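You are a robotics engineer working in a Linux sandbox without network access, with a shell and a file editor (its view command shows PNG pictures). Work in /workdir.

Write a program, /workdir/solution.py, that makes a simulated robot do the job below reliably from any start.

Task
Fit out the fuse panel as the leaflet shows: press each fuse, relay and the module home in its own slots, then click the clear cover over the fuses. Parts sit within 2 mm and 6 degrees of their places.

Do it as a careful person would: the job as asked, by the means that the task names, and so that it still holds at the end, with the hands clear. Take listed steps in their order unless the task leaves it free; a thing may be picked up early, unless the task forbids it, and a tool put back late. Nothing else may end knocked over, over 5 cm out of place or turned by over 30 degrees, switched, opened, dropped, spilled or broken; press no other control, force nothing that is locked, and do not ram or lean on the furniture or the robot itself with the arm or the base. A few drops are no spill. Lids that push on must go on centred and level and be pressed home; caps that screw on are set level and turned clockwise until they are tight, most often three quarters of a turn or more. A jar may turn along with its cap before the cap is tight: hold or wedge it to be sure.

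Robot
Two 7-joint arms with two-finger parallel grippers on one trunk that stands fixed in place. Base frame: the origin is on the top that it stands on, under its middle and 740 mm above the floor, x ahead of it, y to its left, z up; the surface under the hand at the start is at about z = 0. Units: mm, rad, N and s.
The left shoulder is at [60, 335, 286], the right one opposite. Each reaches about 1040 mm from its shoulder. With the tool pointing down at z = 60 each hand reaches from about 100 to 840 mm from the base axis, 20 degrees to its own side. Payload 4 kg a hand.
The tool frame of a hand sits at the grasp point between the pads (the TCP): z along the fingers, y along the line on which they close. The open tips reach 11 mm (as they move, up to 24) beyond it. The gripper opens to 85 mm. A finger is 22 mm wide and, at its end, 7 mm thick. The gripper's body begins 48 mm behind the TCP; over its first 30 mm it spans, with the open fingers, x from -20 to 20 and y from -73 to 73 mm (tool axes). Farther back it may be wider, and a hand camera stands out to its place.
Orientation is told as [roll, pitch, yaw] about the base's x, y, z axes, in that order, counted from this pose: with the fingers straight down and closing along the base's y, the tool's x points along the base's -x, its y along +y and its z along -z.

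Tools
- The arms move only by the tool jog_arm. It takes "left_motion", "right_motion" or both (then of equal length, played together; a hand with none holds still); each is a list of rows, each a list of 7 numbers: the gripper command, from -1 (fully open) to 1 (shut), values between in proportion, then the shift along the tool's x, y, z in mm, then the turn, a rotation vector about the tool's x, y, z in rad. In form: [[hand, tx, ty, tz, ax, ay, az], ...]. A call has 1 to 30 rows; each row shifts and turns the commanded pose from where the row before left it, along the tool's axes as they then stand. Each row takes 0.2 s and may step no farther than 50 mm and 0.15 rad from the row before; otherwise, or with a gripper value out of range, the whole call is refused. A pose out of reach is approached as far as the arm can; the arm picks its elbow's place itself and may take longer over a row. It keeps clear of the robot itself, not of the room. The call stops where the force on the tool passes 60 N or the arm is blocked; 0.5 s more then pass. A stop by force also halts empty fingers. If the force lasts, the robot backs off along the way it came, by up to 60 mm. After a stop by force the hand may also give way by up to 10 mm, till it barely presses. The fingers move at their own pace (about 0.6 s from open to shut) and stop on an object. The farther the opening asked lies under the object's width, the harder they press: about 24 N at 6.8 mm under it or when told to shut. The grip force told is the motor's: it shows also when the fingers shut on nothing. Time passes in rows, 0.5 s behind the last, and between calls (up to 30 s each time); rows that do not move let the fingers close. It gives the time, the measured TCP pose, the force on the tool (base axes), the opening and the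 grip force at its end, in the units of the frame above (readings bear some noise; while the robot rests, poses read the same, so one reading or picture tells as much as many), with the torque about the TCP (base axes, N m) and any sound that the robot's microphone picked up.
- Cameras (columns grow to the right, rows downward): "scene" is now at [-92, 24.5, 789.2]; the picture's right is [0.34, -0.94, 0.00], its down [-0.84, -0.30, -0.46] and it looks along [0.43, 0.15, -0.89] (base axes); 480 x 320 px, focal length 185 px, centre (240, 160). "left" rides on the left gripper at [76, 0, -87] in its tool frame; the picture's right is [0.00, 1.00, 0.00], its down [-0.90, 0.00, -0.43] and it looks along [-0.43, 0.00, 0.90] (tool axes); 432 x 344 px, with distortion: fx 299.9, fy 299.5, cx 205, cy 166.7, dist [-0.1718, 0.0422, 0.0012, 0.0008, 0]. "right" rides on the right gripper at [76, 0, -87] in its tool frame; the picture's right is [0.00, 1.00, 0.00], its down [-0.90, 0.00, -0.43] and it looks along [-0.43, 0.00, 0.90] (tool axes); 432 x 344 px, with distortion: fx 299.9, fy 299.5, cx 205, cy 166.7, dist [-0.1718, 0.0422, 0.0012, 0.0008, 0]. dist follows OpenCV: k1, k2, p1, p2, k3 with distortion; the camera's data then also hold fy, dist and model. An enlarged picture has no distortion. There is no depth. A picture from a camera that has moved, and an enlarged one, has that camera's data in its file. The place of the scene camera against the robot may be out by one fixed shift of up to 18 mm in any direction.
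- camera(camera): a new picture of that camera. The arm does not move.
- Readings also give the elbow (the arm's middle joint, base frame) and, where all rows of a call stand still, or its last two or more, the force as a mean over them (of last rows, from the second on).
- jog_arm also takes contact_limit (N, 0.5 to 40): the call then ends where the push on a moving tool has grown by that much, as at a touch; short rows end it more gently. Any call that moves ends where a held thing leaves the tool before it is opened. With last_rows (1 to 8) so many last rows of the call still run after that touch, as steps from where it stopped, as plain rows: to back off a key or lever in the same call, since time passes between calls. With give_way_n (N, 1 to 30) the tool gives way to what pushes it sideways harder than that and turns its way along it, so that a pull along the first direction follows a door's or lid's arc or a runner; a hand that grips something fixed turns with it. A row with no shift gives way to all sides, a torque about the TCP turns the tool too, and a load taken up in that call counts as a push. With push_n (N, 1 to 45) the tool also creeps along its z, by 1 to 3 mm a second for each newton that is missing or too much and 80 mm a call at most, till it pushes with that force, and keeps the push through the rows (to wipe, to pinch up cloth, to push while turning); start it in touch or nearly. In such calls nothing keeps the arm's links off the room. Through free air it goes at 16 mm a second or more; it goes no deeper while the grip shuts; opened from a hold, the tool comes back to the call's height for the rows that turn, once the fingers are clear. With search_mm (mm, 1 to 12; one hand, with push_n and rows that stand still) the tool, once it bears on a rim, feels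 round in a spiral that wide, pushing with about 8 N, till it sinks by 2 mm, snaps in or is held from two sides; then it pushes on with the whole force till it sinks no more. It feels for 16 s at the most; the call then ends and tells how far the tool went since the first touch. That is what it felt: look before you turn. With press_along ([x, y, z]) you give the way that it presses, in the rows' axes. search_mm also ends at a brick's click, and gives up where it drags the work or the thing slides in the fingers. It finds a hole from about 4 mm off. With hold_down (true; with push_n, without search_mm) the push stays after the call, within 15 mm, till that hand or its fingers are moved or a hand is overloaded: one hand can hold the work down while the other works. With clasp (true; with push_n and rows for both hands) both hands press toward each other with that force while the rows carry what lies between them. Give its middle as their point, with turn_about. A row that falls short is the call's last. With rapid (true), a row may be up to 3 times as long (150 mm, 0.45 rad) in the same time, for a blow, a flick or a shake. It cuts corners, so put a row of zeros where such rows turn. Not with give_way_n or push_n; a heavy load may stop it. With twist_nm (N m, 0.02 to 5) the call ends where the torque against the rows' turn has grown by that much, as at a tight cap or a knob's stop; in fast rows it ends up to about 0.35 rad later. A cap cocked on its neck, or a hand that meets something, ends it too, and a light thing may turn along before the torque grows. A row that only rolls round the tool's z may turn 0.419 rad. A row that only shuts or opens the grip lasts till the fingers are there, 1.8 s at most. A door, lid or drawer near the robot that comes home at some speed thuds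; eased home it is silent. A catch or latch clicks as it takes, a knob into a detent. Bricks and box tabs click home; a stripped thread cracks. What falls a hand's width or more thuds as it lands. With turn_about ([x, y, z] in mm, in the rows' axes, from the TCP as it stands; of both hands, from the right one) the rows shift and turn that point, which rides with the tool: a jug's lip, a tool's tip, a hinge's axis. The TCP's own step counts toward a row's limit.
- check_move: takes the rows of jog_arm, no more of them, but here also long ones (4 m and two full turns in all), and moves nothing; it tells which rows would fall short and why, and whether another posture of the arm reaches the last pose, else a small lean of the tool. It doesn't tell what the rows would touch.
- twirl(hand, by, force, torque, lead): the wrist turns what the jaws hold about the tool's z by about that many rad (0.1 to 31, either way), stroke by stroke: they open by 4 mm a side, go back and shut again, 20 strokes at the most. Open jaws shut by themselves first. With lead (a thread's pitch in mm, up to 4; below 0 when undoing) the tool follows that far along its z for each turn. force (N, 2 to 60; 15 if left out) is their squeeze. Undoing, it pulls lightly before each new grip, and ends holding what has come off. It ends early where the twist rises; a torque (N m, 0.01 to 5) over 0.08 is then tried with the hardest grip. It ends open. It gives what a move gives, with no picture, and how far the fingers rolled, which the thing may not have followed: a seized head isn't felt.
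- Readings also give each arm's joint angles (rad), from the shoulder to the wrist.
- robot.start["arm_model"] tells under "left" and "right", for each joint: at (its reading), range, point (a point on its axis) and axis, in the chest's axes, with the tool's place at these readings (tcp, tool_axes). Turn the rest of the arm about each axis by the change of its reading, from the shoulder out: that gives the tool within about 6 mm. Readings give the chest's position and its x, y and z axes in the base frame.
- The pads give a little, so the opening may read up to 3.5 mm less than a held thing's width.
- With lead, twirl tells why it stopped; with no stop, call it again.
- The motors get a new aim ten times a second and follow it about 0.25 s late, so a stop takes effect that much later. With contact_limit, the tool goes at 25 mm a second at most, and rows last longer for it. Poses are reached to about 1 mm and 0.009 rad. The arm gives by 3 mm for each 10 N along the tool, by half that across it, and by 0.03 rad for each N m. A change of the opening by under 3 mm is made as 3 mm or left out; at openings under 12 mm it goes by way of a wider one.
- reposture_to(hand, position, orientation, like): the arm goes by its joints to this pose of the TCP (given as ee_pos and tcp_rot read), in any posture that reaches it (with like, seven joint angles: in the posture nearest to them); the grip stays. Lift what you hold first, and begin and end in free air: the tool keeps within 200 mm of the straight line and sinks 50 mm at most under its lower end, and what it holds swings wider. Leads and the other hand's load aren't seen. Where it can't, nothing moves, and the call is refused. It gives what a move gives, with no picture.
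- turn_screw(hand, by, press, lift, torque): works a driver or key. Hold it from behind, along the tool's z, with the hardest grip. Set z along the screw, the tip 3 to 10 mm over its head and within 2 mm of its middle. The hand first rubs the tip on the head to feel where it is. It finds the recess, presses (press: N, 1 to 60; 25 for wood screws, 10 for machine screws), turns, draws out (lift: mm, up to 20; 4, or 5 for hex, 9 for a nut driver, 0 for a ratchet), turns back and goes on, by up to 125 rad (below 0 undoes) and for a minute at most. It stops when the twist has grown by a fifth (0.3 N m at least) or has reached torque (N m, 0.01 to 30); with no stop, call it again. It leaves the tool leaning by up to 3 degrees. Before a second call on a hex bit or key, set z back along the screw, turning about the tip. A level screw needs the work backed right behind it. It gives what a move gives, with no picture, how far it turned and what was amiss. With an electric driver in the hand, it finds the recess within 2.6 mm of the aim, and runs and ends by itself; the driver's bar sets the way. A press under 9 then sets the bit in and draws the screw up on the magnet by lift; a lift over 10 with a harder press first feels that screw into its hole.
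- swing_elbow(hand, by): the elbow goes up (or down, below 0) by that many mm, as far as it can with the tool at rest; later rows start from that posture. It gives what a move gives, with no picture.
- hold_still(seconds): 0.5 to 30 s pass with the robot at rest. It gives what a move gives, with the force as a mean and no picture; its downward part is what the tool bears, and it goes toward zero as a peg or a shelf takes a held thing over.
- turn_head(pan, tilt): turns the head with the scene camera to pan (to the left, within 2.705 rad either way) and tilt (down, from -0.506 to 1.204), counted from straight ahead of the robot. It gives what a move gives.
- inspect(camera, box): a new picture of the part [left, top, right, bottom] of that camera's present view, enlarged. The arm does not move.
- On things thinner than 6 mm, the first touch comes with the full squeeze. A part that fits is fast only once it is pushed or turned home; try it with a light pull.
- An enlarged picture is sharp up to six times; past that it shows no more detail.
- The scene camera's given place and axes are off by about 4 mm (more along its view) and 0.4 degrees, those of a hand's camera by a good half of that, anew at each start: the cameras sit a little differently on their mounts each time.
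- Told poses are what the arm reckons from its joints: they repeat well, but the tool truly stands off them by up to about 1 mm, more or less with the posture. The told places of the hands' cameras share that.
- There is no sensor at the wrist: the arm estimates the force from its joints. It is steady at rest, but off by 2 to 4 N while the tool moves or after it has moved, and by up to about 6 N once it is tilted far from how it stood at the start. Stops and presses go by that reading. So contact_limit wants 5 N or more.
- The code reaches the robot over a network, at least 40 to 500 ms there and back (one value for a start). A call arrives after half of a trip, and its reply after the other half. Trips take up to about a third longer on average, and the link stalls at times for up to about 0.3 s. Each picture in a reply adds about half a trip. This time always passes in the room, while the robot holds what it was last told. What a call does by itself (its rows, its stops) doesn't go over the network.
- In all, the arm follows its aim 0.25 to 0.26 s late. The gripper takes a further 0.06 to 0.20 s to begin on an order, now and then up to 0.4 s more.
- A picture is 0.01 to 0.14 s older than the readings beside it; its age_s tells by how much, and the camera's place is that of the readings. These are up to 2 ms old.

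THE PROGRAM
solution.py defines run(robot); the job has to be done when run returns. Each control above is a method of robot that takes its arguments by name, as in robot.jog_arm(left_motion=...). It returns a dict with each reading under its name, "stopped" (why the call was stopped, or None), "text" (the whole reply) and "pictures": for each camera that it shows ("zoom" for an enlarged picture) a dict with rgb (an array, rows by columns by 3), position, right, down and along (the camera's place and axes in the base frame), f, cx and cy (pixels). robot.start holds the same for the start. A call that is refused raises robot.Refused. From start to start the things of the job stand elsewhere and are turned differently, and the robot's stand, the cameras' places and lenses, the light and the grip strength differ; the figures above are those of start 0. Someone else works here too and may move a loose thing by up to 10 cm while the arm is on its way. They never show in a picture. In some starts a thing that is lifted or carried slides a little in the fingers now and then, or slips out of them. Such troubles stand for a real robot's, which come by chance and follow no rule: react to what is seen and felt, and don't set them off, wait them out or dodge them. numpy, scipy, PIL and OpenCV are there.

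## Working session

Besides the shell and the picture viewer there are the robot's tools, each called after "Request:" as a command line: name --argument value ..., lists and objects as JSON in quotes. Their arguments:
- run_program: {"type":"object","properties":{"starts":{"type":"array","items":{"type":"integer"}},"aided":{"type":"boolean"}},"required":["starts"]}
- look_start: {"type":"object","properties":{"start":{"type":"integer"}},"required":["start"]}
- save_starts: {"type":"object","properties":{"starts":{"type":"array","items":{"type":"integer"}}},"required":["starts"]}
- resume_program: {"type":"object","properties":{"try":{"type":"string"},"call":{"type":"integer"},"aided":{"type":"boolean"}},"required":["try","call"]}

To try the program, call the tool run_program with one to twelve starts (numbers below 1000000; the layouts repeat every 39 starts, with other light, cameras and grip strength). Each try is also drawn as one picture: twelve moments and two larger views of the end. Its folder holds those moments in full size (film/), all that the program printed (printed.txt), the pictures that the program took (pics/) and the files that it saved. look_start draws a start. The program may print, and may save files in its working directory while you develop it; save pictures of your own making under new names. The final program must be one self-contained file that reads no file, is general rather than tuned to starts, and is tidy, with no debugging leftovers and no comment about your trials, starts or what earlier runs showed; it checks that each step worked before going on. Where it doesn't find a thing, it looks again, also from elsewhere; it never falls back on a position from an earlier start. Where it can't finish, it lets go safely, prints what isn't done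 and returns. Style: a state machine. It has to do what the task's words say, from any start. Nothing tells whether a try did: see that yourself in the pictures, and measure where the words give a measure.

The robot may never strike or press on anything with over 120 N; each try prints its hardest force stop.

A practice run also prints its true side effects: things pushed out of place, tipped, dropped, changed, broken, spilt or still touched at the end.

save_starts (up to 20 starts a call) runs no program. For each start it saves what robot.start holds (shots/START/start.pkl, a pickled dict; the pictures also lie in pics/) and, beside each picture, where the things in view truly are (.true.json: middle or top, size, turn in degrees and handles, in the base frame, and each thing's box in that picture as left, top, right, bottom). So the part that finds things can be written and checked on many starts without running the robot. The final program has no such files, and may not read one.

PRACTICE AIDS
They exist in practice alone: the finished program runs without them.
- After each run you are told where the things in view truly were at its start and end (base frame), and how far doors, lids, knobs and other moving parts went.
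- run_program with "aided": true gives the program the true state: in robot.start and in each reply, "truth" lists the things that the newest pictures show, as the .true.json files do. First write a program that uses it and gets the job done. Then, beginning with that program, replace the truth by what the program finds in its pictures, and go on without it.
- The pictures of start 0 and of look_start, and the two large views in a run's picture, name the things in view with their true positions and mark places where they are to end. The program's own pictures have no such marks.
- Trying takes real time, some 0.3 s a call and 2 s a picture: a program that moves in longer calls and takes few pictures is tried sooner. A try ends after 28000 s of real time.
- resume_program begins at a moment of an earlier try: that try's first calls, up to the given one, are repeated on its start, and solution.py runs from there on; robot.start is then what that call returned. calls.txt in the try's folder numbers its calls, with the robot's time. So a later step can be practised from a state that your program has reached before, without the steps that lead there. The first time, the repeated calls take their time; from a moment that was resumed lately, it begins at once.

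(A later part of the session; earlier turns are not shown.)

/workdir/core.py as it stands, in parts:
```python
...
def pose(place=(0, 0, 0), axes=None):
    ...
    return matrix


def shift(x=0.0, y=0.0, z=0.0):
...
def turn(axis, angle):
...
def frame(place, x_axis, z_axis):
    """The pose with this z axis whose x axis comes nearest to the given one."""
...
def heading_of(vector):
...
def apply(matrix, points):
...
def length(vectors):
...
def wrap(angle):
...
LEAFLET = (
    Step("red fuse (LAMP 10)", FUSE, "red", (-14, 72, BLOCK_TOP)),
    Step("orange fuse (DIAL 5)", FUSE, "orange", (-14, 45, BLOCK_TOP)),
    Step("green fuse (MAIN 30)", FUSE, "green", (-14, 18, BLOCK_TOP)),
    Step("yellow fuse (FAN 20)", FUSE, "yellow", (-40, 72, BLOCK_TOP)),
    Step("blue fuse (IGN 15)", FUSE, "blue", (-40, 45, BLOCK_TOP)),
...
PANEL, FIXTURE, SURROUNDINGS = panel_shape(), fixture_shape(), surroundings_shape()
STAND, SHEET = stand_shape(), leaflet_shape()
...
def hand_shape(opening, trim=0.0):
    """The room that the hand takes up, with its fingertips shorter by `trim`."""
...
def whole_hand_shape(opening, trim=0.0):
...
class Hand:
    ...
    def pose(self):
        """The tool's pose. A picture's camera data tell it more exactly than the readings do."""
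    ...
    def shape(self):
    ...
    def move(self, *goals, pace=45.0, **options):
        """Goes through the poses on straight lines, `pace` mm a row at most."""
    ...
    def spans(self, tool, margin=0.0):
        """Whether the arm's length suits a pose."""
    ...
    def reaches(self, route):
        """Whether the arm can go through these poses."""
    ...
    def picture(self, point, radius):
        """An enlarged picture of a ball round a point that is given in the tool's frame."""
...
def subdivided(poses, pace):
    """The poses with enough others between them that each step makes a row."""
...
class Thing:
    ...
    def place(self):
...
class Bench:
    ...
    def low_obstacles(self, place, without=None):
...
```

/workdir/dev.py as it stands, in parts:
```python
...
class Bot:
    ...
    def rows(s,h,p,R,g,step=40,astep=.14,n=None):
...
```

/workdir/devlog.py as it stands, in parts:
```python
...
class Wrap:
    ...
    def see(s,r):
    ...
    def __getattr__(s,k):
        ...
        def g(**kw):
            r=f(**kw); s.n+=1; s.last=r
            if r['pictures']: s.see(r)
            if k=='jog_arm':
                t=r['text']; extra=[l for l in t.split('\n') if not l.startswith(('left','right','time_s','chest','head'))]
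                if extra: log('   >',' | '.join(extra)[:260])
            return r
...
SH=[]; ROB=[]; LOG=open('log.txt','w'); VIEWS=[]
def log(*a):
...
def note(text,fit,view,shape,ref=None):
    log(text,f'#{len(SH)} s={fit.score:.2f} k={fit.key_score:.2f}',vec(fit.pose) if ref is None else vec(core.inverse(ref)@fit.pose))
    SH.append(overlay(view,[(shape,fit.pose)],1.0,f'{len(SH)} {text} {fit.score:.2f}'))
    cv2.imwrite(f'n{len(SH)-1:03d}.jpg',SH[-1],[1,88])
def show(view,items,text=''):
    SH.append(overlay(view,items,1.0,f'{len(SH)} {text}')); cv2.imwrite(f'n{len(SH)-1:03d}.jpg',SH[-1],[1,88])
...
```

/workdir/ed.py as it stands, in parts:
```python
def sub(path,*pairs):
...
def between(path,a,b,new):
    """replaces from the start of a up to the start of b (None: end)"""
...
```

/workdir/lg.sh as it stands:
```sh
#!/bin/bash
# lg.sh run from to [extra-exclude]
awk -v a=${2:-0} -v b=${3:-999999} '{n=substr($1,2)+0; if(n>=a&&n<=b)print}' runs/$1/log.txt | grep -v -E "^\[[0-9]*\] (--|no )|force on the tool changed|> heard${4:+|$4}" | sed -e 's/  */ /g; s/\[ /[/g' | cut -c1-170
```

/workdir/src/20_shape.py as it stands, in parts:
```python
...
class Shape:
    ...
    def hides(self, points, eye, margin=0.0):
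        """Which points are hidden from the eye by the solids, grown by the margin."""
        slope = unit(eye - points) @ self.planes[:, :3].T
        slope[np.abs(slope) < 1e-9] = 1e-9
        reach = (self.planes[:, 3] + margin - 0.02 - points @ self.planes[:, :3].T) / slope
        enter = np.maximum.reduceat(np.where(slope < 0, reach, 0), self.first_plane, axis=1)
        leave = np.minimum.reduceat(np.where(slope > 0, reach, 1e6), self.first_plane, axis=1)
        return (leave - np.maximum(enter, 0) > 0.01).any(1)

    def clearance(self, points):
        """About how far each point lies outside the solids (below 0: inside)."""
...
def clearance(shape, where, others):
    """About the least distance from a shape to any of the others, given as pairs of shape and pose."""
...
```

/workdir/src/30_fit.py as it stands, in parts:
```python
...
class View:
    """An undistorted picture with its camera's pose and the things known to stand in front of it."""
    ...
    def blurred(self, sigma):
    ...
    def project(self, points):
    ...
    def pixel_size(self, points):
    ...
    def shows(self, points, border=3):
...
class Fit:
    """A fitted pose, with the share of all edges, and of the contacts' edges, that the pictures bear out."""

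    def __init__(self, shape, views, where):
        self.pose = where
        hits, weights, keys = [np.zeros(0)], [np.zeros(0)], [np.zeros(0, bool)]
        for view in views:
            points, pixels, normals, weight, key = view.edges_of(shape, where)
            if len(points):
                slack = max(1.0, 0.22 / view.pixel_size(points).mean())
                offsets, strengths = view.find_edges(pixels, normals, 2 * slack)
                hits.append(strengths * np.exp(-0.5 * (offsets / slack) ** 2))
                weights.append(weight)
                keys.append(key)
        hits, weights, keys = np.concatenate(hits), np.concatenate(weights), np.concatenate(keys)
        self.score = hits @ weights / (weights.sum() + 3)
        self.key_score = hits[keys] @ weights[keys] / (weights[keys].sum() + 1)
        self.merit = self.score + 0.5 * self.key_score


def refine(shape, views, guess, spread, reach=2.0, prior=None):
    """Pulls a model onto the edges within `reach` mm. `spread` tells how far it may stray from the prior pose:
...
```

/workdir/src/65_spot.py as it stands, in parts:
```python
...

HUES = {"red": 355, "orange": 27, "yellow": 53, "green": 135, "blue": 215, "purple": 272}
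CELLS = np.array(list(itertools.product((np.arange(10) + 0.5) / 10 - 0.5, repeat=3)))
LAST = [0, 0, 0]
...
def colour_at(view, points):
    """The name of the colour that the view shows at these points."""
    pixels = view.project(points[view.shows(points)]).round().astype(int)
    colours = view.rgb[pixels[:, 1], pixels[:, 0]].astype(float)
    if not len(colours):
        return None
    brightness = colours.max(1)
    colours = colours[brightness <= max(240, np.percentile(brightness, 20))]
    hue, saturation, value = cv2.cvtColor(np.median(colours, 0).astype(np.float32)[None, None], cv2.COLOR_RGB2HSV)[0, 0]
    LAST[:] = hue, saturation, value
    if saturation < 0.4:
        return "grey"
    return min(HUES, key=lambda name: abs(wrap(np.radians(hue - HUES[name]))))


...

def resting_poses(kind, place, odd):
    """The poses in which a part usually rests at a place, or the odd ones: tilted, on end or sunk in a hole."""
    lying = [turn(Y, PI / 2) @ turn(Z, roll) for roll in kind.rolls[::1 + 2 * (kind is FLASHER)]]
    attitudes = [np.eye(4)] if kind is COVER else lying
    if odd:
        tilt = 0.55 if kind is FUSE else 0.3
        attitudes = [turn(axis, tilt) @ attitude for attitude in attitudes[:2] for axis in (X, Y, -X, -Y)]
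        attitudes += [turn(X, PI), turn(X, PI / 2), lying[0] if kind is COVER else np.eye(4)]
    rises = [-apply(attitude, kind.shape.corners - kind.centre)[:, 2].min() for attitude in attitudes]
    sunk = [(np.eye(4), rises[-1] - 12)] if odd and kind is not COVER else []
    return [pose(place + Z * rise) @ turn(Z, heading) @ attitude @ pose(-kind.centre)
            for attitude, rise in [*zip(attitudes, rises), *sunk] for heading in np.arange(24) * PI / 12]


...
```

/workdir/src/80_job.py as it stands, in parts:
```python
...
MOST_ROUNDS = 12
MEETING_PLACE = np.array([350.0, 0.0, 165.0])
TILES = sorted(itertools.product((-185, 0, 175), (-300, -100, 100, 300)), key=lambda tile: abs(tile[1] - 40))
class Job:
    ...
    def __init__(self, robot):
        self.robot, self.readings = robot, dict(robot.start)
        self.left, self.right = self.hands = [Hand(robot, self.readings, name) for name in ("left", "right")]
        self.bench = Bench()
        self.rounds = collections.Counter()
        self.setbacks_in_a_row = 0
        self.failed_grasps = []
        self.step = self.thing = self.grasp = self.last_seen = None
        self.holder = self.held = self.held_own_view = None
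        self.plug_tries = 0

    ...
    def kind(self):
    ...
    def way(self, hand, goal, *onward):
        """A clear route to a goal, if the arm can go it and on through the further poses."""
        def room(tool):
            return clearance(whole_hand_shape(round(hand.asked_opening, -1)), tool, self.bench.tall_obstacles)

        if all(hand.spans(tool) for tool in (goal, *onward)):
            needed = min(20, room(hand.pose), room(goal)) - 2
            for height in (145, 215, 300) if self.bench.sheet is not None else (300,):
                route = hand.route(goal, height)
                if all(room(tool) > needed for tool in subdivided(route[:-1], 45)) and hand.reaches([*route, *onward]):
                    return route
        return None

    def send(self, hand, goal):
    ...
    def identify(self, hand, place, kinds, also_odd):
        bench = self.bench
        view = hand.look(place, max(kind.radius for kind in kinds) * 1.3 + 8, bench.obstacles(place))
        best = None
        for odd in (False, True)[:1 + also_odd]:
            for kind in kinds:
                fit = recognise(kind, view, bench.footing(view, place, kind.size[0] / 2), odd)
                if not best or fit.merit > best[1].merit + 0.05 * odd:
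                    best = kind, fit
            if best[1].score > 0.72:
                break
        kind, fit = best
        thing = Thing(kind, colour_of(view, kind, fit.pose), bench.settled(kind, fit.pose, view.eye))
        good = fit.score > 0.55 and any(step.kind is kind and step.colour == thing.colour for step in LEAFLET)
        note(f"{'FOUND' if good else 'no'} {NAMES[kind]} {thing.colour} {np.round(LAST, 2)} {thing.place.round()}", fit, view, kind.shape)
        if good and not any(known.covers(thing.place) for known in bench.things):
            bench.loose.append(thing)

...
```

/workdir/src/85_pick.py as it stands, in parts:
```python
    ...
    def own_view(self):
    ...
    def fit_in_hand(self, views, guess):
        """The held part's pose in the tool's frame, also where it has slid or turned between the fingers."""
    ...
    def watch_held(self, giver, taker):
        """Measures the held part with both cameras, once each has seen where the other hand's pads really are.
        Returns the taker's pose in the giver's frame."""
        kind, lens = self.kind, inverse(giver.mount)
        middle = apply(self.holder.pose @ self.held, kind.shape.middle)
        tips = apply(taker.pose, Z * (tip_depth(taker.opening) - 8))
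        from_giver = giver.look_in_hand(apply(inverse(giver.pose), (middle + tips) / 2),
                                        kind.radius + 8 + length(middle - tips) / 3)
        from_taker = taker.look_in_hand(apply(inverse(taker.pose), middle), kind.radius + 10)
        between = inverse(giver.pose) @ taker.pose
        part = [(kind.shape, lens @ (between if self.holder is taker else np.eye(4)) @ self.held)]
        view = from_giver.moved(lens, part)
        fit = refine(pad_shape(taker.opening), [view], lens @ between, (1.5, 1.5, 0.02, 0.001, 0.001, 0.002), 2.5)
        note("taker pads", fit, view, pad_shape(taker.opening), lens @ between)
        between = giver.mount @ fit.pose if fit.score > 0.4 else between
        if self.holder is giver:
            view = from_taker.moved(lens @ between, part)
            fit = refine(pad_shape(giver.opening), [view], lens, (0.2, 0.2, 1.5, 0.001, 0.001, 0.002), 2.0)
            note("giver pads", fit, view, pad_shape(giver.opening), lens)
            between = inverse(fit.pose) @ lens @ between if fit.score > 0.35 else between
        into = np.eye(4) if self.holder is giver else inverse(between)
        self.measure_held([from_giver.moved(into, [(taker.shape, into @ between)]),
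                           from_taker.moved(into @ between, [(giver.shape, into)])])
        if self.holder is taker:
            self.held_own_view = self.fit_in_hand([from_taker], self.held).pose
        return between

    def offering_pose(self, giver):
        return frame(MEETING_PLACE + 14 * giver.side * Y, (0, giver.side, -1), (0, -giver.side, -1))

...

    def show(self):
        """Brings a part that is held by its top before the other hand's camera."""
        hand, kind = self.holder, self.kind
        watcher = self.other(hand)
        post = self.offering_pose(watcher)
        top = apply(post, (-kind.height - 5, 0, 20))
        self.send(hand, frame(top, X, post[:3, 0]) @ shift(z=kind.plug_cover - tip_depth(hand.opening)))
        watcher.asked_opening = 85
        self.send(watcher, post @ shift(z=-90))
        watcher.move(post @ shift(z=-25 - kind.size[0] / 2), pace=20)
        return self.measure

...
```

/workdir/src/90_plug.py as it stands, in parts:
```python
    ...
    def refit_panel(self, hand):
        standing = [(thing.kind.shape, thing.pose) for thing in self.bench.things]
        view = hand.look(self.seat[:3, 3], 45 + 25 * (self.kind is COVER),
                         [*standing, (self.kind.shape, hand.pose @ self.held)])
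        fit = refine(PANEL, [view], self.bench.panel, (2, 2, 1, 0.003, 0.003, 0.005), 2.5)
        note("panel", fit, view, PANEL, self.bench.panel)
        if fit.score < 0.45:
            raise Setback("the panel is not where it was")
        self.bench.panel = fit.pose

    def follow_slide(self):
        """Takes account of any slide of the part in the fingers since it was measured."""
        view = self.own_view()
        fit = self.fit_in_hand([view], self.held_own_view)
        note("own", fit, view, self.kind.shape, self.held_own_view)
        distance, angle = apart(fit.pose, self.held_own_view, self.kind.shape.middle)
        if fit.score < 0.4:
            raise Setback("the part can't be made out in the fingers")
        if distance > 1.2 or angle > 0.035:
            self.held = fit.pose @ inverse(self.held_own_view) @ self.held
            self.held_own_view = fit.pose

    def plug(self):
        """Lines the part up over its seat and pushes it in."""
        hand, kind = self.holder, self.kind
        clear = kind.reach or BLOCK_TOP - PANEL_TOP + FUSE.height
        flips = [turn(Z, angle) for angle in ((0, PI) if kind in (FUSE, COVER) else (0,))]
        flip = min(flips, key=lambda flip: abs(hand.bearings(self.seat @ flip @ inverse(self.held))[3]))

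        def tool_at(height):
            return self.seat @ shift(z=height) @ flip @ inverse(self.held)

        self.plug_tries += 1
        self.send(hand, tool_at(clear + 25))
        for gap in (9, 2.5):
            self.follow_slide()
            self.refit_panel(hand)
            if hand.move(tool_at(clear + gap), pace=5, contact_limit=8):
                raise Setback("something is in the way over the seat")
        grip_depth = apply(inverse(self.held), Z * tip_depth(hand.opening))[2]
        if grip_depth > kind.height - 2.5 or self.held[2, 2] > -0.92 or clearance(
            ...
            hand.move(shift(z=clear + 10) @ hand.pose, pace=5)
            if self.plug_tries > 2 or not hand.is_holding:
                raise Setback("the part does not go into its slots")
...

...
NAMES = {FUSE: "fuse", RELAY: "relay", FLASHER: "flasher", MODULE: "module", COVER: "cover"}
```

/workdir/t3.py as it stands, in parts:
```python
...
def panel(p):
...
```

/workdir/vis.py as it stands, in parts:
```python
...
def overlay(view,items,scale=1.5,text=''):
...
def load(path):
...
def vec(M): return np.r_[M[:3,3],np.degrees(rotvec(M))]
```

```bash
cd /workdir && cat > e1.py <<'E'
from ed import *
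sub('src/20_shape.py',
"""        return (leave - np.maximum(enter, 0) > 0.01).any(1)""",
"""        return (np.minimum(leave, length(eye - points)[:, None]) - np.maximum(enter, 0) > 0.01).any(1)""")
sub('src/30_fit.py',
'''    """A fitted pose, with the share of all edges, and of the contacts' edges, that the pictures bear out."""
''','''    """A fitted pose, with the share of its edges that the pictures bear out: of all, of the contacts' and of those
    that run across the picture."""
''',
"hits, weights, keys = [np.zeros(0)], [np.zeros(0)], [np.zeros(0, bool)]","rows = [np.zeros((4, 0))]",
"""                hits.append(strengths * np.exp(-0.5 * (offsets / slack) ** 2))
                weights.append(weight)
                keys.append(key)
        hits, weights, keys = np.concatenate(hits), np.concatenate(weights), np.concatenate(keys)
        self.score = hits @ weights / (weights.sum() + 3)
        self.key_score = hits[keys] @ weights[keys] / (weights[keys].sum() + 1)
""","""                hits = strengths * np.exp(-0.5 * (offsets / slack) ** 2)
                rows.append([hits, weight, weight * key, weight * (np.abs(normals[:, 1]) > 0.8)])
        hits, *weights = np.hstack(rows)
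        self.score, self.key_score, self.cross_score = weights @ hits / (np.sum(weights, 1) + (3, 1, 1))
""")
sub('src/65_spot.py',
'HUES = {"red": 355, "orange": 27, "yellow": 53, "green": 135, "blue": 215, "purple": 272}',
'HUES = {"red": 355, "orange": 30, "yellow": 52, "green": 135, "blue": 218, "purple": 268}',
'''    if saturation < 0.4:
        return "grey"
    return min(HUES, key=lambda name: abs(wrap(np.radians(hue - HUES[name]))))
''','''    name = min(HUES, key=lambda name: abs(wrap(np.radians(hue - HUES[name]))))
    return name if saturation > (0.42 if name == "orange" else 0.3) else "grey"
''',
'''def resting_poses(''','''def standing_out(view, kind, where):
    """By how much a part's body differs more from nearly all that lies round it than it does in itself."""
    points = apply(where, kind.centre + CELLS * kind.size)
    pixels = view.project(points[view.shows(points)])
    if len(pixels) < 0.15 * len(points):
        return 0.0
    outside = cv2.fillConvexPoly(np.ones(view.rgb.shape[:2], np.uint8), cv2.convexHull(pixels.astype(np.int32)), 0)
    distances = cv2.distanceTransform(outside, cv2.DIST_L2, 3) * view.pixel_size(points).mean() / np.sqrt(kind.radius)
    tones = view.blurred(1.2) * (0.3, 1, 1)
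    contrasts = length(tones - np.median(tones[distances == 0], 0))
    return np.percentile(contrasts[(distances > 0.5) & (distances < 1)], 15) - np.median(contrasts[distances == 0])


def resting_poses(''')
sub('src/80_job.py',
"MEETING_PLACE = np.array([350.0, 0.0, 165.0])","MEETING_PLACE = (140, 0, 90)",
'''        def room(tool):
            return clearance(whole_hand_shape(round(hand.asked_opening, -1)), tool, self.bench.tall_obstacles)

        if all(hand.spans(tool) for tool in (goal, *onward)):
            needed = min(20, room(hand.pose), room(goal)) - 2
            for height in (145, 215, 300) if self.bench.sheet is not None else (300,):
                route = hand.route(goal, height)
                if all(room(tool) > needed for tool in subdivided(route[:-1], 45)) and hand.reaches([*route, *onward]):
                    return route
        return None
''','''        bench, shape = self.bench, whole_hand_shape(round(hand.asked_opening, -1))
        laden = hand is self.holder and hand.is_holding

        def room(tool):
            return clearance(shape, tool, bench.tall_obstacles)

        def passes_over(tool):
            low = bench.low_obstacles(tool[:3, 3]) + [(STAND, shift(z=20))]
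            return min(clearance(shape, tool, low), clearance(self.kind.shape, tool @ self.held, low)) > 14

        if all(hand.spans(tool) for tool in (goal, *onward)):
            needed = min(20, room(hand.pose), room(goal)) - 2
            for height in (75, 105) * laden + (145, 215) * (bench.sheet is not None) + (300,):
                route = hand.route(goal, height)
                tools = subdivided(route[:-1], 30)
                if all(room(tool) > needed and (height > 120 or passes_over(tool)) for tool in tools):
                    if hand.reaches([*route, *onward]):
                        return route
                    log("unreached", height, vec(goal))
                else: log("blocked", height, needed, min(room(tool) for tool in tools))
        return None
''',
'''        good = fit.score > 0.55 and any(step.kind is kind and step.colour == thing.colour for step in LEAFLET)
        note(f"{'FOUND' if good else 'no'} {NAMES[kind]} {thing.colour} {np.round(LAST, 2)} {thing.place.round()}", fit, view, kind.shape)
''','''        plain = standing_out(view, kind, fit.pose)
        good = fit.score > 0.55 and (fit.key_score > 0.5 or plain > 0.12)
        good &= any(step.kind is kind and step.colour == thing.colour for step in LEAFLET)
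        note(f"{'FOUND' if good else 'no'} {NAMES[kind]} {thing.colour} {np.round(LAST, 2)} p={plain:.2f} {thing.place.round()}", fit, view, kind.shape)
''')
sub('src/85_pick.py',
"return frame(MEETING_PLACE + 14 * giver.side * Y, (0, giver.side, -1), (0, -giver.side, -1))",
"""place = apply(self.bench.panel, MEETING_PLACE + 14 * giver.side * Y)
        return frame(place, (0, giver.side, -1), (0, -giver.side, -1))""",
"self.held_own_view = self.fit_in_hand([from_taker], self.held).pose",
"""self.own_fit = refine(kind.shape, [from_taker], self.held, (1, 0.1, 1, 0.003, 0.02, 0.003), 1.5)
            note(f"own ref c={self.own_fit.cross_score:.2f}", self.own_fit, from_taker, kind.shape, self.held)""")
sub('src/80_job.py',"self.held_own_view = None","self.own_fit = None")
between('src/90_plug.py',"    def follow_slide","    def plug(",'''    def has_slid(self):
        """Whether the part's edges have left the places where they were when it was measured."""
        view = self.own_view()
        fit = Fit(self.kind.shape, [view], self.own_fit.pose)
        note(f"own c={fit.cross_score:.2f}/{self.own_fit.cross_score:.2f}", fit, view, self.kind.shape, self.own_fit.pose)
        return fit.cross_score < 0.55 * self.own_fit.cross_score

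''')
sub('src/90_plug.py',
"""            self.follow_slide()
""","""            if self.plug_tries < 3 and self.has_slid():
                hand.move(tool_at(clear + 25))
                return self.show
""",
"""        fit = refine(PANEL, [view], self.bench.panel, (2, 2, 1, 0.003, 0.003, 0.005), 2.5)
""","""        level = pose(self.bench.panel[:3, 3] * (1, 1, 0)) @ turn(Z, heading_of(self.bench.panel[:3, 0]))
        fit = refine(PANEL, [view], self.bench.panel, (2, 2, 0.3, 0.002, 0.002, 0.005), 2.5, level)
""",
"if self.plug_tries > 2 or","if self.plug_tries > 3 or")
sub('devlog.py',
"if r['pictures']: s.see(r)","""if r['pictures']: s.see(r)
            for p in r['pictures'].values(): p['rgb']=np.ascontiguousarray(p['rgb']); PICS.append((s.n+1,p['rgb'])); del PICS[:-12]""",
"SH=[];","PICS=[]; DUMP=open('views.pkl','wb'); SH=[];",
"    SH.append(overlay(view,[(shape,fit.pose)],1.0,f'{len(SH)} {text} {fit.score:.2f}'))\n",
"""    n=[n for n,r in PICS if r is view.rgb]
    pickle.dump(dict(i=len(SH),text=text,pic=n[0] if n else None,camera=view.camera,blockers=[(name_of(b),w) for b,w in view.blockers],shape=name_of(shape),pose=fit.pose),DUMP); DUMP.flush()
    SH.append(overlay(view,[(shape,fit.pose)],1.0,f'{len(SH)} {text} {fit.score:.2f}'))
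""",
"def show(","""def name_of(b):
    for k,v in vars(core).items():
        if v is b: return k
        if isinstance(v,core.Kind) and v.shape is b: return k+'.shape'
    return 'hand_shape(%.1f)'%max(0,2*np.abs(b.corners[:,1]).min())
def show(""",
"    cv2.imwrite(f'n{len(SH)-1:03d}.jpg',SH[-1],[1,88])\ndef name_of","    cv2.imwrite(f'n{len(SH)-1:03d}.jpg',SH[-1],[1,88]); SH[-1]=None\ndef name_of")
E
python e1.py && ./build.sh && python -c "import core" && cat >> vis.py <<'E'
def views(run):
    """the noted views of a run: dicts with i,text,view,shape,pose"""
    import core,glob
    d=glob.glob('/workdir/runs/'+run)[0]; f=open(d+'/views.pkl','rb'); out=[]
    while True:
        try: out.append(pickle.load(f))
        except EOFError: break
    for o in out: o['dir']=d
    return out
def view_of(o):
    import core
    return View(load(f"{o['dir']}/pics/{o['pic']:03d}_zoom"),o['camera'],[(eval(n,vars(core)),w) for n,w in o['blockers']])
E
```

```text
(no output)
```

Request:
run_program --starts '[1,10,2,9]' --aided true

```text
start 1: the program ran to its end; ended at 1341 s after 955 calls; force stops 0; side effects: none; picture: runs/020_start1/film.png
truly, at the start (base frame, mm): red fuse middle [372.0, 97.0, 2.0], turned -154.0 degrees; orange fuse middle [385.0, 243.0, 2.0], turned -85.0 degrees; blue fuse middle [348.0, 468.0, 2.0], turned -121.0 degrees; purple fuse middle [423.0, 159.0, 2.0], turned -137.0 degrees; black relay middle [174.0, 266.0, 14.0], turned -60.0 degrees; blue relay middle [413.0, 45.0, 14.0], turned 172.0 degrees; black relay middle [271.0, -167.0, 14.0], turned 115.0 degrees; flasher relay middle [508.0, -54.0, 15.0], turned 127.0 degrees; ignition module middle [380.0, 315.0, 12.0], turned -96.0 degrees; fuse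 cover middle [24.0, 214.0, 18.0], turned -90.0 degrees; ignition holder middle [377.0, -52.0, 7.0], turned -90.0 degrees; relay holder middle [264.0, -62.0, 7.0], turned -90.0 degrees; fuse panel leaflet middle [589.0, 201.0, 133.0], turned -89.0 degrees; fuse holder middle [268.0, 333.0, 7.0], turned -90.0 degrees; red banded input gear middle [312.0, -252.0, 10.0], turned -90.0 degrees; input shaft middle [442.0, -325.0, 59.0], turned -90.0 degrees
truly, at the end (base frame, mm): red fuse middle [260.0, 210.0, 32.0], turned 90.0 degrees; orange fuse middle [260.0, 183.0, 32.0], turned 90.0 degrees; green fuse middle [260.0, 156.0, 32.0], turned 90.0 degrees; yellow fuse middle [234.0, 210.0, 32.0], turned 90.0 degrees; blue fuse middle [234.0, 183.0, 32.0], turned 90.0 degrees; black relay middle [307.0, 210.0, 30.0], turned -90.0 degrees; blue relay middle [307.0, 164.0, 30.0], turned -90.0 degrees; black relay middle [307.0, 118.0, 30.0], turned -90.0 degrees; flasher relay middle [307.0, 68.0, 34.0], turned -89.0 degrees; ignition module middle [249.0, 82.0, 39.0], turned -90.0 degrees; fuse cover middle [245.0, 183.0, 40.0], turned 90.0 degrees; output shaft middle [442.0, -379.0, 59.0], turned -90.0 degrees; blue banded output gear middle [267.0, -707.0, 10.0], turned -90.0 degrees; large knurled nut middle [432.0, -467.0, 8.0], turned 180.0 degrees; white banded output gear middle [372.0, -717.0, 10.0], turned -90.0 degrees; ball bearing middle [347.0, -397.0, 5.0], turned -90.0 degrees
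black relay (HORN): the left hand did not get where it was sent (stopped in row 30 (left hand): the held thing left the tool; the commanded pose is now the measured one)
black relay (HORN): the part can't be made out in the fingers
black relay (HORN): the part is no longer there
ignition module: the left hand did not get where it was sent (stopped in row 1 (left hand): the held thing left the tool; the commanded pose is now the measured one)
ignition module: the part did not come up with the hand
flasher relay: the right hand has no way to where it is needed
The fuse panel is fitted out.

start 10: the program ran to its end; ended at 1140 s after 812 calls; force stops 0; side effects: none; picture: runs/020_start10/film.png
truly, at the start (base frame, mm): yellow fuse middle [387.0, 340.0, 2.0], turned 65.0 degrees; black relay middle [135.0, -67.0, 14.0], turned -107.0 degrees; blue relay middle [365.0, -175.0, 14.0], turned -68.0 degrees; black relay middle [134.0, -173.0, 14.0], turned -87.0 degrees; flasher relay middle [413.0, 37.0, 15.0], turned -74.0 degrees; ignition module middle [441.0, 127.0, 12.0], turned -41.0 degrees; fuse cover middle [389.0, 229.0, 18.0], turned -165.0 degrees; ignition holder middle [377.0, -52.0, 7.0], turned -90.0 degrees; relay holder middle [264.0, -62.0, 7.0], turned -90.0 degrees; fuse panel leaflet middle [612.0, 233.0, 133.0], turned -86.0 degrees; red banded input gear middle [312.0, -252.0, 10.0], turned -90.0 degrees; input shaft middle [442.0, -325.0, 59.0], turned -90.0 degrees; yellow banded input gear middle [357.0, -317.0, 10.0], turned -90.0 degrees; fuse holder middle [268.0, 333.0, 7.0], turned -90.0 degrees; output shaft middle [442.0, -379.0, 59.0], turned -90.0 degrees; blue banded input gear middle [267.0,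 -322.0, 10.0], turned -90.0 degrees
truly, at the end (base frame, mm): orange fuse middle [260.0, 183.0, 32.0], turned 90.0 degrees; green fuse middle [260.0, 156.0, 32.0], turned 90.0 degrees; yellow fuse middle [234.0, 210.0, 32.0], turned 90.0 degrees; blue fuse middle [234.0, 183.0, 32.0], turned 90.0 degrees; purple fuse middle [234.0, 156.0, 32.0], turned 90.0 degrees; black relay middle [307.0, 210.0, 30.0], turned -89.0 degrees; blue relay middle [307.0, 164.0, 30.0], turned -91.0 degrees; black relay middle [307.0, 118.0, 30.0], turned -90.0 degrees; flasher relay middle [307.0, 68.0, 34.0], turned -90.0 degrees; ignition module middle [249.0, 82.0, 39.0], turned -90.0 degrees; fuse cover middle [245.0, 183.0, 40.0], turned -90.0 degrees; output shaft middle [442.0, -379.0, 59.0], turned -90.0 degrees; blue banded output gear middle [267.0, -707.0, 10.0], turned -90.0 degrees; large knurled nut middle [432.0, -467.0, 8.0], turned 180.0 degrees; white banded output gear middle [372.0, -717.0, 10.0], turned -90.0 degrees; ball bearing middle [272.0, -397.0, 5.0], turned -90.0 degrees
red fuse (LAMP 10): the part sits badly in the fingers
blue fuse (IGN 15): the fingers did not shut on the part
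blue fuse (IGN 15): the fingers did not shut on the part
ignition module: the part is no longer there
The fuse panel is fitted out.

start 2: the program ran to its end; ended at 2578 s after 1658 calls; force stops 0; side effects: none; picture: runs/020_start2/film.png
truly, at the start (base frame, mm): green fuse middle [369.0, 376.0, 2.0], turned -158.0 degrees; yellow fuse middle [357.0, 438.0, 2.0], turned 82.0 degrees; blue fuse middle [455.0, 449.0, 2.0], turned 116.0 degrees; black relay middle [279.0, 25.0, 14.0], turned 12.0 degrees; blue relay middle [396.0, 300.0, 14.0], turned -153.0 degrees; black relay middle [208.0, 0.0, 14.0], turned -164.0 degrees; flasher relay middle [142.0, 123.0, 15.0], turned 160.0 degrees; ignition module middle [451.0, 167.0, 12.0], turned 99.0 degrees; input shaft middle [442.0, -125.0, 59.0], turned -90.0 degrees; red banded input gear middle [312.0, -52.0, 10.0], turned -90.0 degrees; ignition holder middle [377.0, 148.0, 7.0], turned -90.0 degrees; output shaft middle [442.0, -179.0, 59.0], turned -90.0 degrees; relay holder middle [264.0, 138.0, 7.0], turned -90.0 degrees; yellow banded input gear middle [357.0, -117.0, 10.0], turned -90.0 degrees; fuse holder middle [268.0, 533.0, 7.0], turned -90.0 degrees; blue banded input gear middle [267.0, -122.0, 10.0], turned -90.0 degrees
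truly, at the end (base frame, mm): red fuse middle [395.0, -93.0, 2.0], turned -136.0 degrees; orange fuse middle [402.0, -16.0, 2.0], turned 54.0 degrees; green fuse middle [433.0, 50.0, 2.0], turned 60.0 degrees; yellow fuse middle [489.0, 1.0, 2.0], turned 52.0 degrees; blue fuse middle [487.0, 2.0, 7.0], turned 52.0 degrees; black relay middle [307.0, 318.0, 30.0], turned -90.0 degrees; blue relay middle [307.0, 364.0, 30.0], turned -90.0 degrees; black relay middle [307.0, 410.0, 30.0], turned -90.0 degrees; flasher relay middle [307.0, 268.0, 34.0], turned -90.0 degrees; ignition module middle [249.0, 282.0, 39.0], turned -90.0 degrees; fuse holder middle [268.0, 533.0, 7.0], turned -90.0 degrees; yellow banded output gear middle [272.0, -612.0, 10.0], turned -90.0 degrees; blue banded output gear middle [267.0, -507.0, 10.0], turned -90.0 degrees; white banded output gear middle [372.0, -517.0, 10.0], turned -90.0 degrees; bearing plate middle [462.0, -536.0, 6.0], turned -90.0 degrees
red fuse (LAMP 10): the fingers did not shut on the part
red fuse (LAMP 10): the fingers did not shut on the part
red fuse (LAMP 10): the fingers did not shut on the part
red fuse (LAMP 10): the fingers did not shut on the part
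red fuse (LAMP 10): the fingers did not shut on the part
red fuse (LAMP 10): there is no way to take the part
red fuse (LAMP 10): there is no way to take the part
red fuse (LAMP 10): there is no way to take the part
red fuse (LAMP 10): there is no way to take the part
red fuse (LAMP 10): there is no way to take the part
green fuse (MAIN 30): the part did not come up with the hand
purple fuse (TAIL 3): the left hand did not get where it was sent (stopped in row 18 (left hand): the held thing left the tool; the commanded pose is now the measured one)
purple fuse (TAIL 3): the left hand did not get where it was sent (stopped in row 30 (left hand): the held thing left the tool; the commanded pose is now the measured one)
purple fuse (TAIL 3): there is no way to take the part
purple fuse (TAIL 3): there is no way to take the part
purple fuse (TAIL 3): there is no way to take the part
purple fuse (TAIL 3): there is no way to take the part
purple fuse (TAIL 3): there is no way to take the part
purple fuse (TAIL 3): there is no way to take the part
purple fuse (TAIL 3): there is no way to take the part
purple fuse (TAIL 3): there is no way to take the part
purple fuse (TAIL 3): there is no way to take the part
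purple fuse (TAIL 3): there is no way to take the part
Not done: red fuse (LAMP 10), orange fuse (DIAL 5), green fuse (MAIN 30), yellow fuse (FAN 20), blue fuse (IGN 15), purple fuse (TAIL 3), fuse cover

start 9: the program ran to its end; ended at 829 s after 654 calls; force stops 0; side effects: none; picture: runs/020_start9/film.png
truly, at the start (base frame, mm): red fuse middle [413.0, 63.0, 2.0], turned -169.0 degrees; green fuse middle [351.0, 440.0, 2.0], turned -110.0 degrees; yellow fuse middle [383.0, 25.0, 2.0], turned -144.0 degrees; blue fuse middle [463.0, 160.0, 2.0], turned -109.0 degrees; purple fuse middle [468.0, 306.0, 2.0], turned 87.0 degrees; black relay middle [133.0, -35.0, 14.0], turned -95.0 degrees; blue relay middle [399.0, 142.0, 14.0], turned 114.0 degrees; black relay middle [467.0, -79.0, 14.0], turned 41.0 degrees; flasher relay middle [460.0, -164.0, 15.0], turned 179.0 degrees; ignition module middle [220.0, -207.0, 12.0], turned -64.0 degrees; fuse cover middle [402.0, 227.0, 18.0], turned -5.0 degrees; input shaft middle [442.0, -325.0, 59.0], turned -90.0 degrees; output shaft middle [442.0, -379.0, 59.0], turned -90.0 degrees; shaft block middle [442.0, -352.0, 12.0], turned -90.0 degrees; yellow banded input gear middle [357.0, -317.0, 10.0], turned -90.0 degrees; fuse panel leaflet middle [612.0, 25.0, 133.0], turned -89.0 degrees
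truly, at the end (base frame, mm): red fuse middle [260.0, 210.0, 32.0], turned 90.0 degrees; orange fuse middle [260.0, 183.0, 32.0], turned 90.0 degrees; green fuse middle [260.0, 156.0, 32.0], turned 90.0 degrees; yellow fuse middle [234.0, 210.0, 32.0], turned 90.0 degrees; blue fuse middle [234.0, 183.0, 32.0], turned 90.0 degrees; purple fuse middle [234.0, 156.0, 32.0], turned 90.0 degrees; black relay middle [307.0, 210.0, 30.0], turned -90.0 degrees; blue relay middle [307.0, 164.0, 30.0], turned -91.0 degrees; black relay middle [307.0, 118.0, 30.0], turned -91.0 degrees; flasher relay middle [307.0, 68.0, 34.0], turned -89.0 degrees; ignition module middle [249.0, 82.0, 39.0], turned -90.0 degrees; fuse cover middle [245.0, 183.0, 40.0], turned 90.0 degrees; output shaft middle [442.0, -379.0, 59.0], turned -90.0 degrees; blue banded output gear middle [267.0, -707.0, 10.0], turned -90.0 degrees; large knurled nut middle [432.0, -467.0, 8.0], turned 180.0 degrees; white banded output gear middle [372.0, -717.0, 10.0], turned -90.0 degrees
The fuse panel is fitted out.
```

View /workdir/runs/020_start9/film.png

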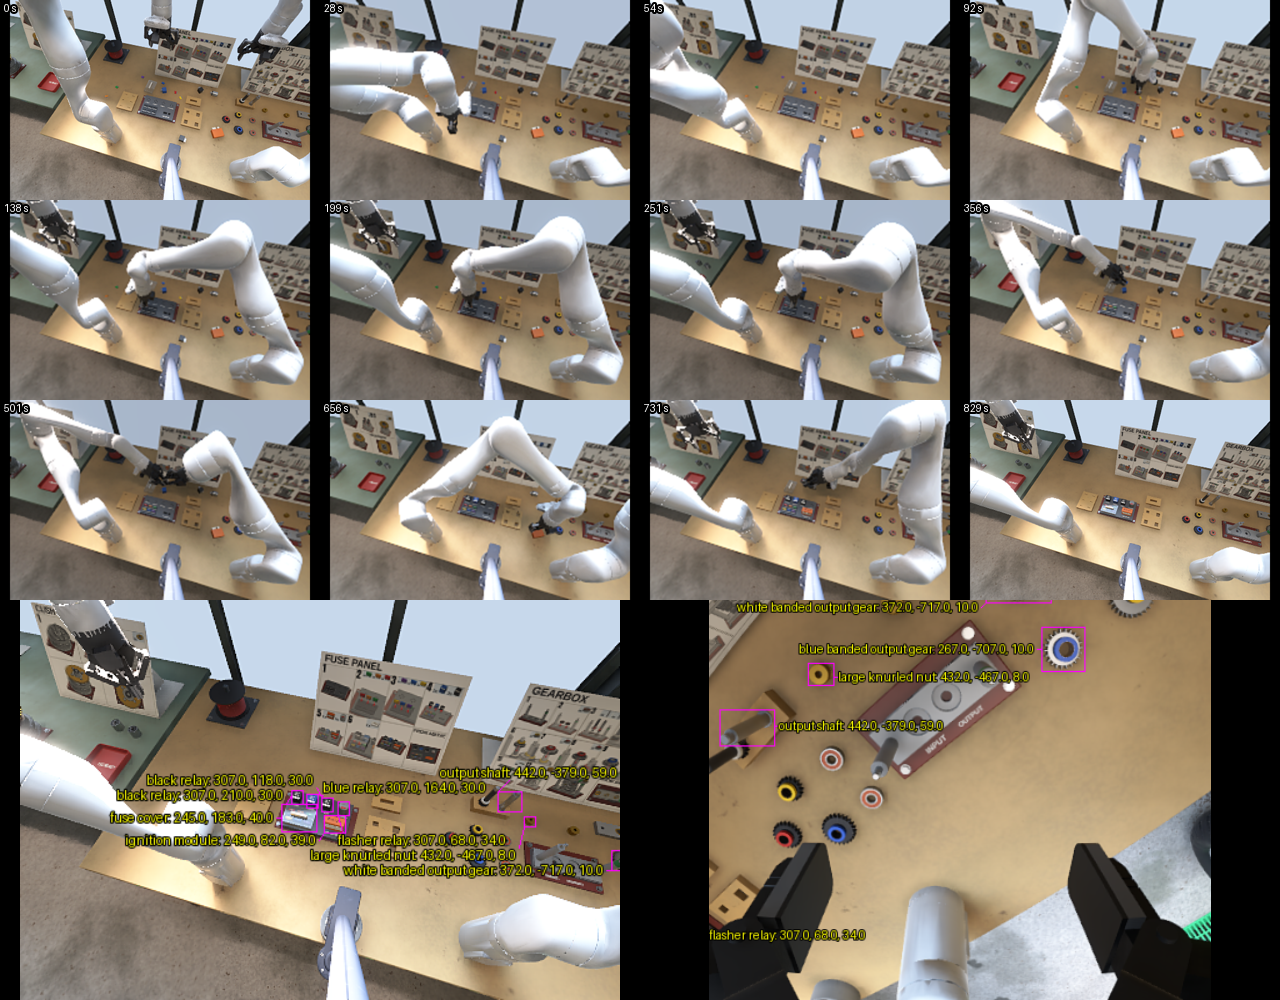

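```bash
cd /workdir; for s in 1 10 9; do awk '/===== fuse cover/{p=1} p' runs/020_start$s/log.txt | grep -v -E "\] (--|no )|pads|force on the tool" | sed -e 's/  */ /g' | cut -c1-150 | tail -22; done;  ./lg.sh 020_start2 0 330 'pads|panel #' | head -70
```

```text
[914] ===== fuse cover
[915] grasp right plug 0 8.0 20.0 0.32
[918] above #212 s=0.81 k=0.59 [-0.86 -0.66 -0.27 -0.17 -0.13 -0.05]
[923] width 8.2 [ 1.2 -0.8 2.3] 23.9
[924] blocked 75 18 23.4
[924] blocked 105 18 23.23
[931] held right grey [ 33.33 0.3 122. ] #214 s=0.59 k=0.51 [ 0.03 0.08 -0.6 -0.18 0.01 -0.07]
[931] own ref c=0.66 #215 s=0.74 k=0.61 [ 0.01 -0.07 0.7 0.23 0.04 0.01]
[934] blocked 75 18 46.12
[934] blocked 105 18 46.12
[937] own c=0.66/0.66 #216 s=0.71 k=0.50 [0. 0. 0. 0. 0. 0.]
[938] panel #217 s=0.85 k=0.00 [-0.02 -0.31 -0.55 -0.04 0.05 -0.15]
[940] own c=0.52/0.66 #218 s=0.67 k=0.63 [0. 0. 0. 0. 0. 0.]
[941] panel #219 s=0.87 k=0.00 [ 0.23 0.03 -0.06 -0.01 0.02 0.03]
[943] off [-0.32 0.82 21.44 0.38 -0.01 0.04] 9.04
[944] > heard: snap
[944] push 17 [-0.53 -0.09 0.23] [ 2.3 -3.1 17.6] ['snap']
[950] touch 1.51 ['snap']
[951] push 25 [-0.16 -0.16 1.41] [ 0.4 -4.2 27.6] ['snap']
[953] pressed 1.51 ['snap']
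[953] blocked 145 18 5.22
[955] END [] 1341.4
[767] ===== fuse cover
[767] blocked 145 18 17.34
[771] grasp left plug 0 8.0 20.0 0.32
[775] above #179 s=0.82 k=0.75 [ 0.22 -0.46 0.34 0.2 0.16 -0.01]
[780] width 8.1 [-0.3 0.1 0.4] 26.6
[788] held left grey [ 38.18 0.19 115. ] #181 s=0.54 k=0.60 [ 0. 0.51 0.07 -0.39 0.18 0.08]
[788] own ref c=0.55 #182 s=0.65 k=0.60 [-0.04 0.01 -0.38 0.52 0.06 0.01]
[791] blocked 75 18 64.97
[791] blocked 105 18 64.97
[794] own c=0.65/0.55 #183 s=0.71 k=0.65 [0. 0. 0. 0. 0. 0.]
[795] panel #184 s=0.90 k=0.00 [-0.11 0.12 0.16 0.02 -0.03 -0.06]
[797] own c=0.67/0.55 #185 s=0.66 k=0.63 [0. 0. 0. 0. 0. 0.]
[798] panel #186 s=0.92 k=0.00 [ 0.4 -0.16 -0.14 0. 0. -0.07]
[800] off [-0.58 -0.57 21.68 -0.06 0.17 0.3 ] 10.51
[801] > heard: snap
[801] push 17 [0.85 0.46 0.62] [ 1.7 2. 22.8] ['snap']
[807] touch 1.04 ['snap']
[808] push 25 [-0.4 0.2 0.84] [-1.2 1.3 35.1] ['snap']
[810] pressed 1.04 ['snap']
[812] END [] 1139.7
[613] ===== fuse cover
[614] grasp left plug 0 8.0 20.0 0.32
[617] above #158 s=0.71 k=0.78 [-0.62 -1.02 0.63 -0.6 0.57 -0.03]
[622] width 7.9 [ 0.6 0.1 -0.4] 36.8
[630] held left grey [ 32.5 0.21 115. ] #160 s=0.62 k=0.70 [-0.04 1.42 0.6 0.2 0.13 0.04]
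[630] own ref c=0.58 #161 s=0.69 k=0.71 [-0.02 0.03 0.16 -0.04 0.06 0. ]
[633] blocked 75 18 46.65
[633] blocked 105 18 46.65
[636] own c=0.70/0.58 #162 s=0.77 k=0.73 [0. 0. 0. 0. 0. 0.]
[637] panel #163 s=0.91 k=0.00 [ 0.68 0.37 0.25 0.11 -0.02 -0.17]
[639] own c=0.75/0.58 #164 s=0.81 k=0.77 [0. 0. 0. 0. 0. 0.]
[640] panel #165 s=0.92 k=0.00 [ 0.27 -0.21 -0.13 -0.03 0.01 -0.09]
[642] off [ 0.44 0.12 22.07 -0.06 -0.23 -0.15] 10.97
[643] > heard: snap
[643] push 17 [0.29 1. 0.34] [-3.1 0.4 19.6] ['snap']
[649] touch 0.69 ['snap']
[650] push 25 [ 0.41 -0.09 0.49] [ 1.6 0.6 30.6] ['snap']
[652] pressed 0.69 ['snap']
[654] END [] 828.5
[7] left [-0.42 -0.27 0.64 -0.02 0.01 0.05]
[15] right [1.34 -0.35 2.21 -0.01 -0.03 0.09]
[20] sheet #1 s=0.66 k=0.00 [513.17 334.57 5.09 -0.18 0.27 1.11]
[27] FOUND fuse orange [30.97 0.7 220. ] p=0.68 [175. 395. 3.] #3 s=0.85 k=0.86 [174.75 388.95 3.16 -68.89 66.92 71.23]
[28] FOUND cover grey [37.14 0.15 137. ] p=0.24 [110. 500. 18.] #4 s=0.78 k=0.87 [110.65 500.17 0.82 0.23 -0.39 -19.84]
[32] FOUND fuse green [134.43 0.54 146. ] p=0.85 [368. 379. 3.] #5 s=0.86 k=0.93 [370.39 373.11 2.44 -82.73 56.08 86.5 ]
[33] FOUND fuse red [0.85 0.74 191. ] p=0.95 [249. 456. 5.] #6 s=0.83 k=0.79 [243.18 458.63 3.43 13.34 81.92 -34.93]
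[34] FOUND fuse yellow [49.54 0.58 189. ] p=0.43 [360. 438. 3.] #7 s=0.79 k=0.92 [354.58 439.18 5.3 8.64 91.34 -5.42]
[37] FOUND relay blue [220.18 0.66 165. ] p=1.00 [401. 303. 14.] #10 s=0.78 k=0.70 [389.32 295.12 12.07 -80.12 48.72 -48.45]
[41] FOUND fuse blue [221.42 0.61 186. ] p=1.09 [459. 450. 3.] #11 s=0.88 k=0.92 [453.62 447.75 3.55 -19.73 84.98 21.24]
[45] FOUND flasher grey [188.57 0.02 159.5 ] p=0.24 [140. 118. 15.] #12 s=0.82 k=0.77 [146.22 133.65 15.57 -43.69 -118.66 124.84]
[55] FOUND module orange [18.15 0.59 202. ] p=0.41 [457. 168. 12.] #16 s=0.90 k=0.86 [434.51 164.73 11.27 -123.24 -9.9 -122.89]
[59] FOUND fuse purple [266.09 0.5 185. ] p=0.87 [184. 674. 3.] #17 s=0.79 k=0.88 [178.96 670.94 5.18 -32.65 84.32 34.9 ]
[71] FOUND relay grey [225. 0.05 78. ] p=0.42 [214. 2. 14.] #18 s=0.85 k=0.78 [201.7 -2.79 12.03 -76.08 57.26 -56.35]
[75] FOUND relay grey [210. 0.02 82. ] p=0.31 [274. 25. 14.] #19 s=0.74 k=0.70 [285.91 26.18 11.43 -62.91 -78.71 78.02]
[75] ===== red fuse (LAMP 10)
[75] blocked 145 18 10.88
[75] blocked 215 18 15.41
[78] grasp left fetch 6.68 18.8 30.8 0.88
[81] above #20 s=0.88 k=0.89 [0.73 -1.2 -0.01 -1.02 -2. -4.15]
[86] > stopped in row 1 (left hand): the held thing left the tool; the commanded pose is now the measured one
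[86] width 0.0 [0. -0.1 2.2] 26.2
[87] SETBACK red fuse (LAMP 10) pick the fingers did not shut on the part
[89] ===== red fuse (LAMP 10)
[93] FOUND fuse red [0.43 0.72 191. ] p=0.89 [226. 457. 5.] #21 s=0.85 k=0.84 [219.99 459.37 3.98 4.88 85.04 -24.87]
[94] grasp left fetch 6.68 18.8 30.8 0.38
[97] above #22 s=0.81 k=0.88 [-1.92 0.19 -0.15 -0.88 -0.68 -0.63]
[102] width 9.4 [0.3 1.8 13.1] 35.7
[103] SETBACK red fuse (LAMP 10) pick the fingers did not shut on the part
[105] ===== red fuse (LAMP 10)
[109] FOUND fuse red [0. 0.71 175. ] p=0.87 [226. 459. 5.] #23 s=0.84 k=0.91 [221.18 461.63 4.37 13.29 81.77 -30.23]
[110] grasp left fetch 8.58 18.8 30.8 0.24
[113] above #24 s=0.80 k=0.74 [-0.97 0.09 -0.05 -0.73 -0.31 -2.78]
[118] width 12.9 [-0.4 0.9 0.8] 36.2
[119] SETBACK red fuse (LAMP 10) pick the fingers did not shut on the part
[121] ===== red fuse (LAMP 10)
[129] FOUND fuse red [0.88 0.74 186. ] p=0.91 [223. 462. 5.] #26 s=0.83 k=0.79 [218.54 464.79 3.96 10.67 73.26 -26.06]
[130] grasp left fetch 8.58 18.8 23.3 0.2
[133] above #27 s=0.80 k=0.83 [-0.99 0.3 -0.13 0.6 2.17 1.16]
[138] width 6.6 [-4. 4.3 14.9] 35.0
[139] SETBACK red fuse (LAMP 10) pick the fingers did not shut on the part
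[141] ===== red fuse (LAMP 10)
[145] FOUND fuse red [2.26 0.82 129. ] p=0.23 [222. 460. 3.] #28 s=0.72 k=0.00 [221.93 460.73 -3.04 7.04 -3.99 148.88]
[146] grasp left fetch 9.59 4.4 16.4 0.2
[149] above #29 s=0.71 k=0.00 [-0.21 1.14 0.57 0.26 -1.36 1.38]
[154] width 4.3 [-0.9 -0.3 -0.6] 32.1
[156] blocked 75 18 51.45
[162] ===== red fuse (LAMP 10)
[166] FOUND fuse red [359.03 0.62 201. ] p=0.78 [388. 4. 3.] #30 s=0.88 k=0.33 [386.56 10.28 0.35 59.75 71.54 -65.64]
[167] grasp left fetch 5.37 18.3 30.3 1.0
[170] above #31 s=0.90 k=0.87 [-0.83 -0.17 0.27 0.2 0.89 1.53]
[175] width 19.1 [-0.3 -0.7 0.9] 35.7
[183] ===== red fuse (LAMP 10)
[187] FOUND fuse red [359.51 0.64 190. ] p=0.86 [391. 0. 3.] #32 s=0.81 k=0.74 [386.94 4.7 4.57 38.41 86.28 -34.23]
[189] blocked 145 18 -13.97
[189] blocked 215 18 -0.76
[190] grasp right fetch 5.37 18.3 30.3 1.0
[193] above #33 s=0.92 k=0.93 [1.27 -0.44 -0.84 -1.14 -3.17 -1.16]
[198] width 0.0 [1.3 0.6 0.2] 28.9
[199] SETBACK red fuse (LAMP 10) pick the fingers did not shut on the part
[201] ===== red fuse (LAMP 10)
[208] FOUND fuse red [0.92 0.71 184. ] p=0.07 [399. -94. 3.] #34 s=0.66 k=0.69 [394.01 -90.21 1.79 34.14 82.93 -36.28]
[208] SETBACK red fuse (LAMP 10) approach there is no way to take the part
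[210] ===== red fuse (LAMP 10)
[217] FOUND fuse red [0.92 0.71 185. ] p=0.02 [398. -94. 3.] #35 s=0.68 k=0.74 [393.53 -90.65 1.26 35.02 83.82 -35.8 ]
[217] SETBACK red fuse (LAMP 10) approach there is no way to take the part
[219] ===== red fuse (LAMP 10)
[226] FOUND fuse red [0.82 0.7 208. ] p=0.03 [399. -94. 3.] #36 s=0.68 k=0.75 [393.66 -90.41 1.45 35.67 84.27 -35.1 ]
[226] SETBACK red fuse (LAMP 10) approach there is no way to take the part
[228] ===== red fuse (LAMP 10)
```

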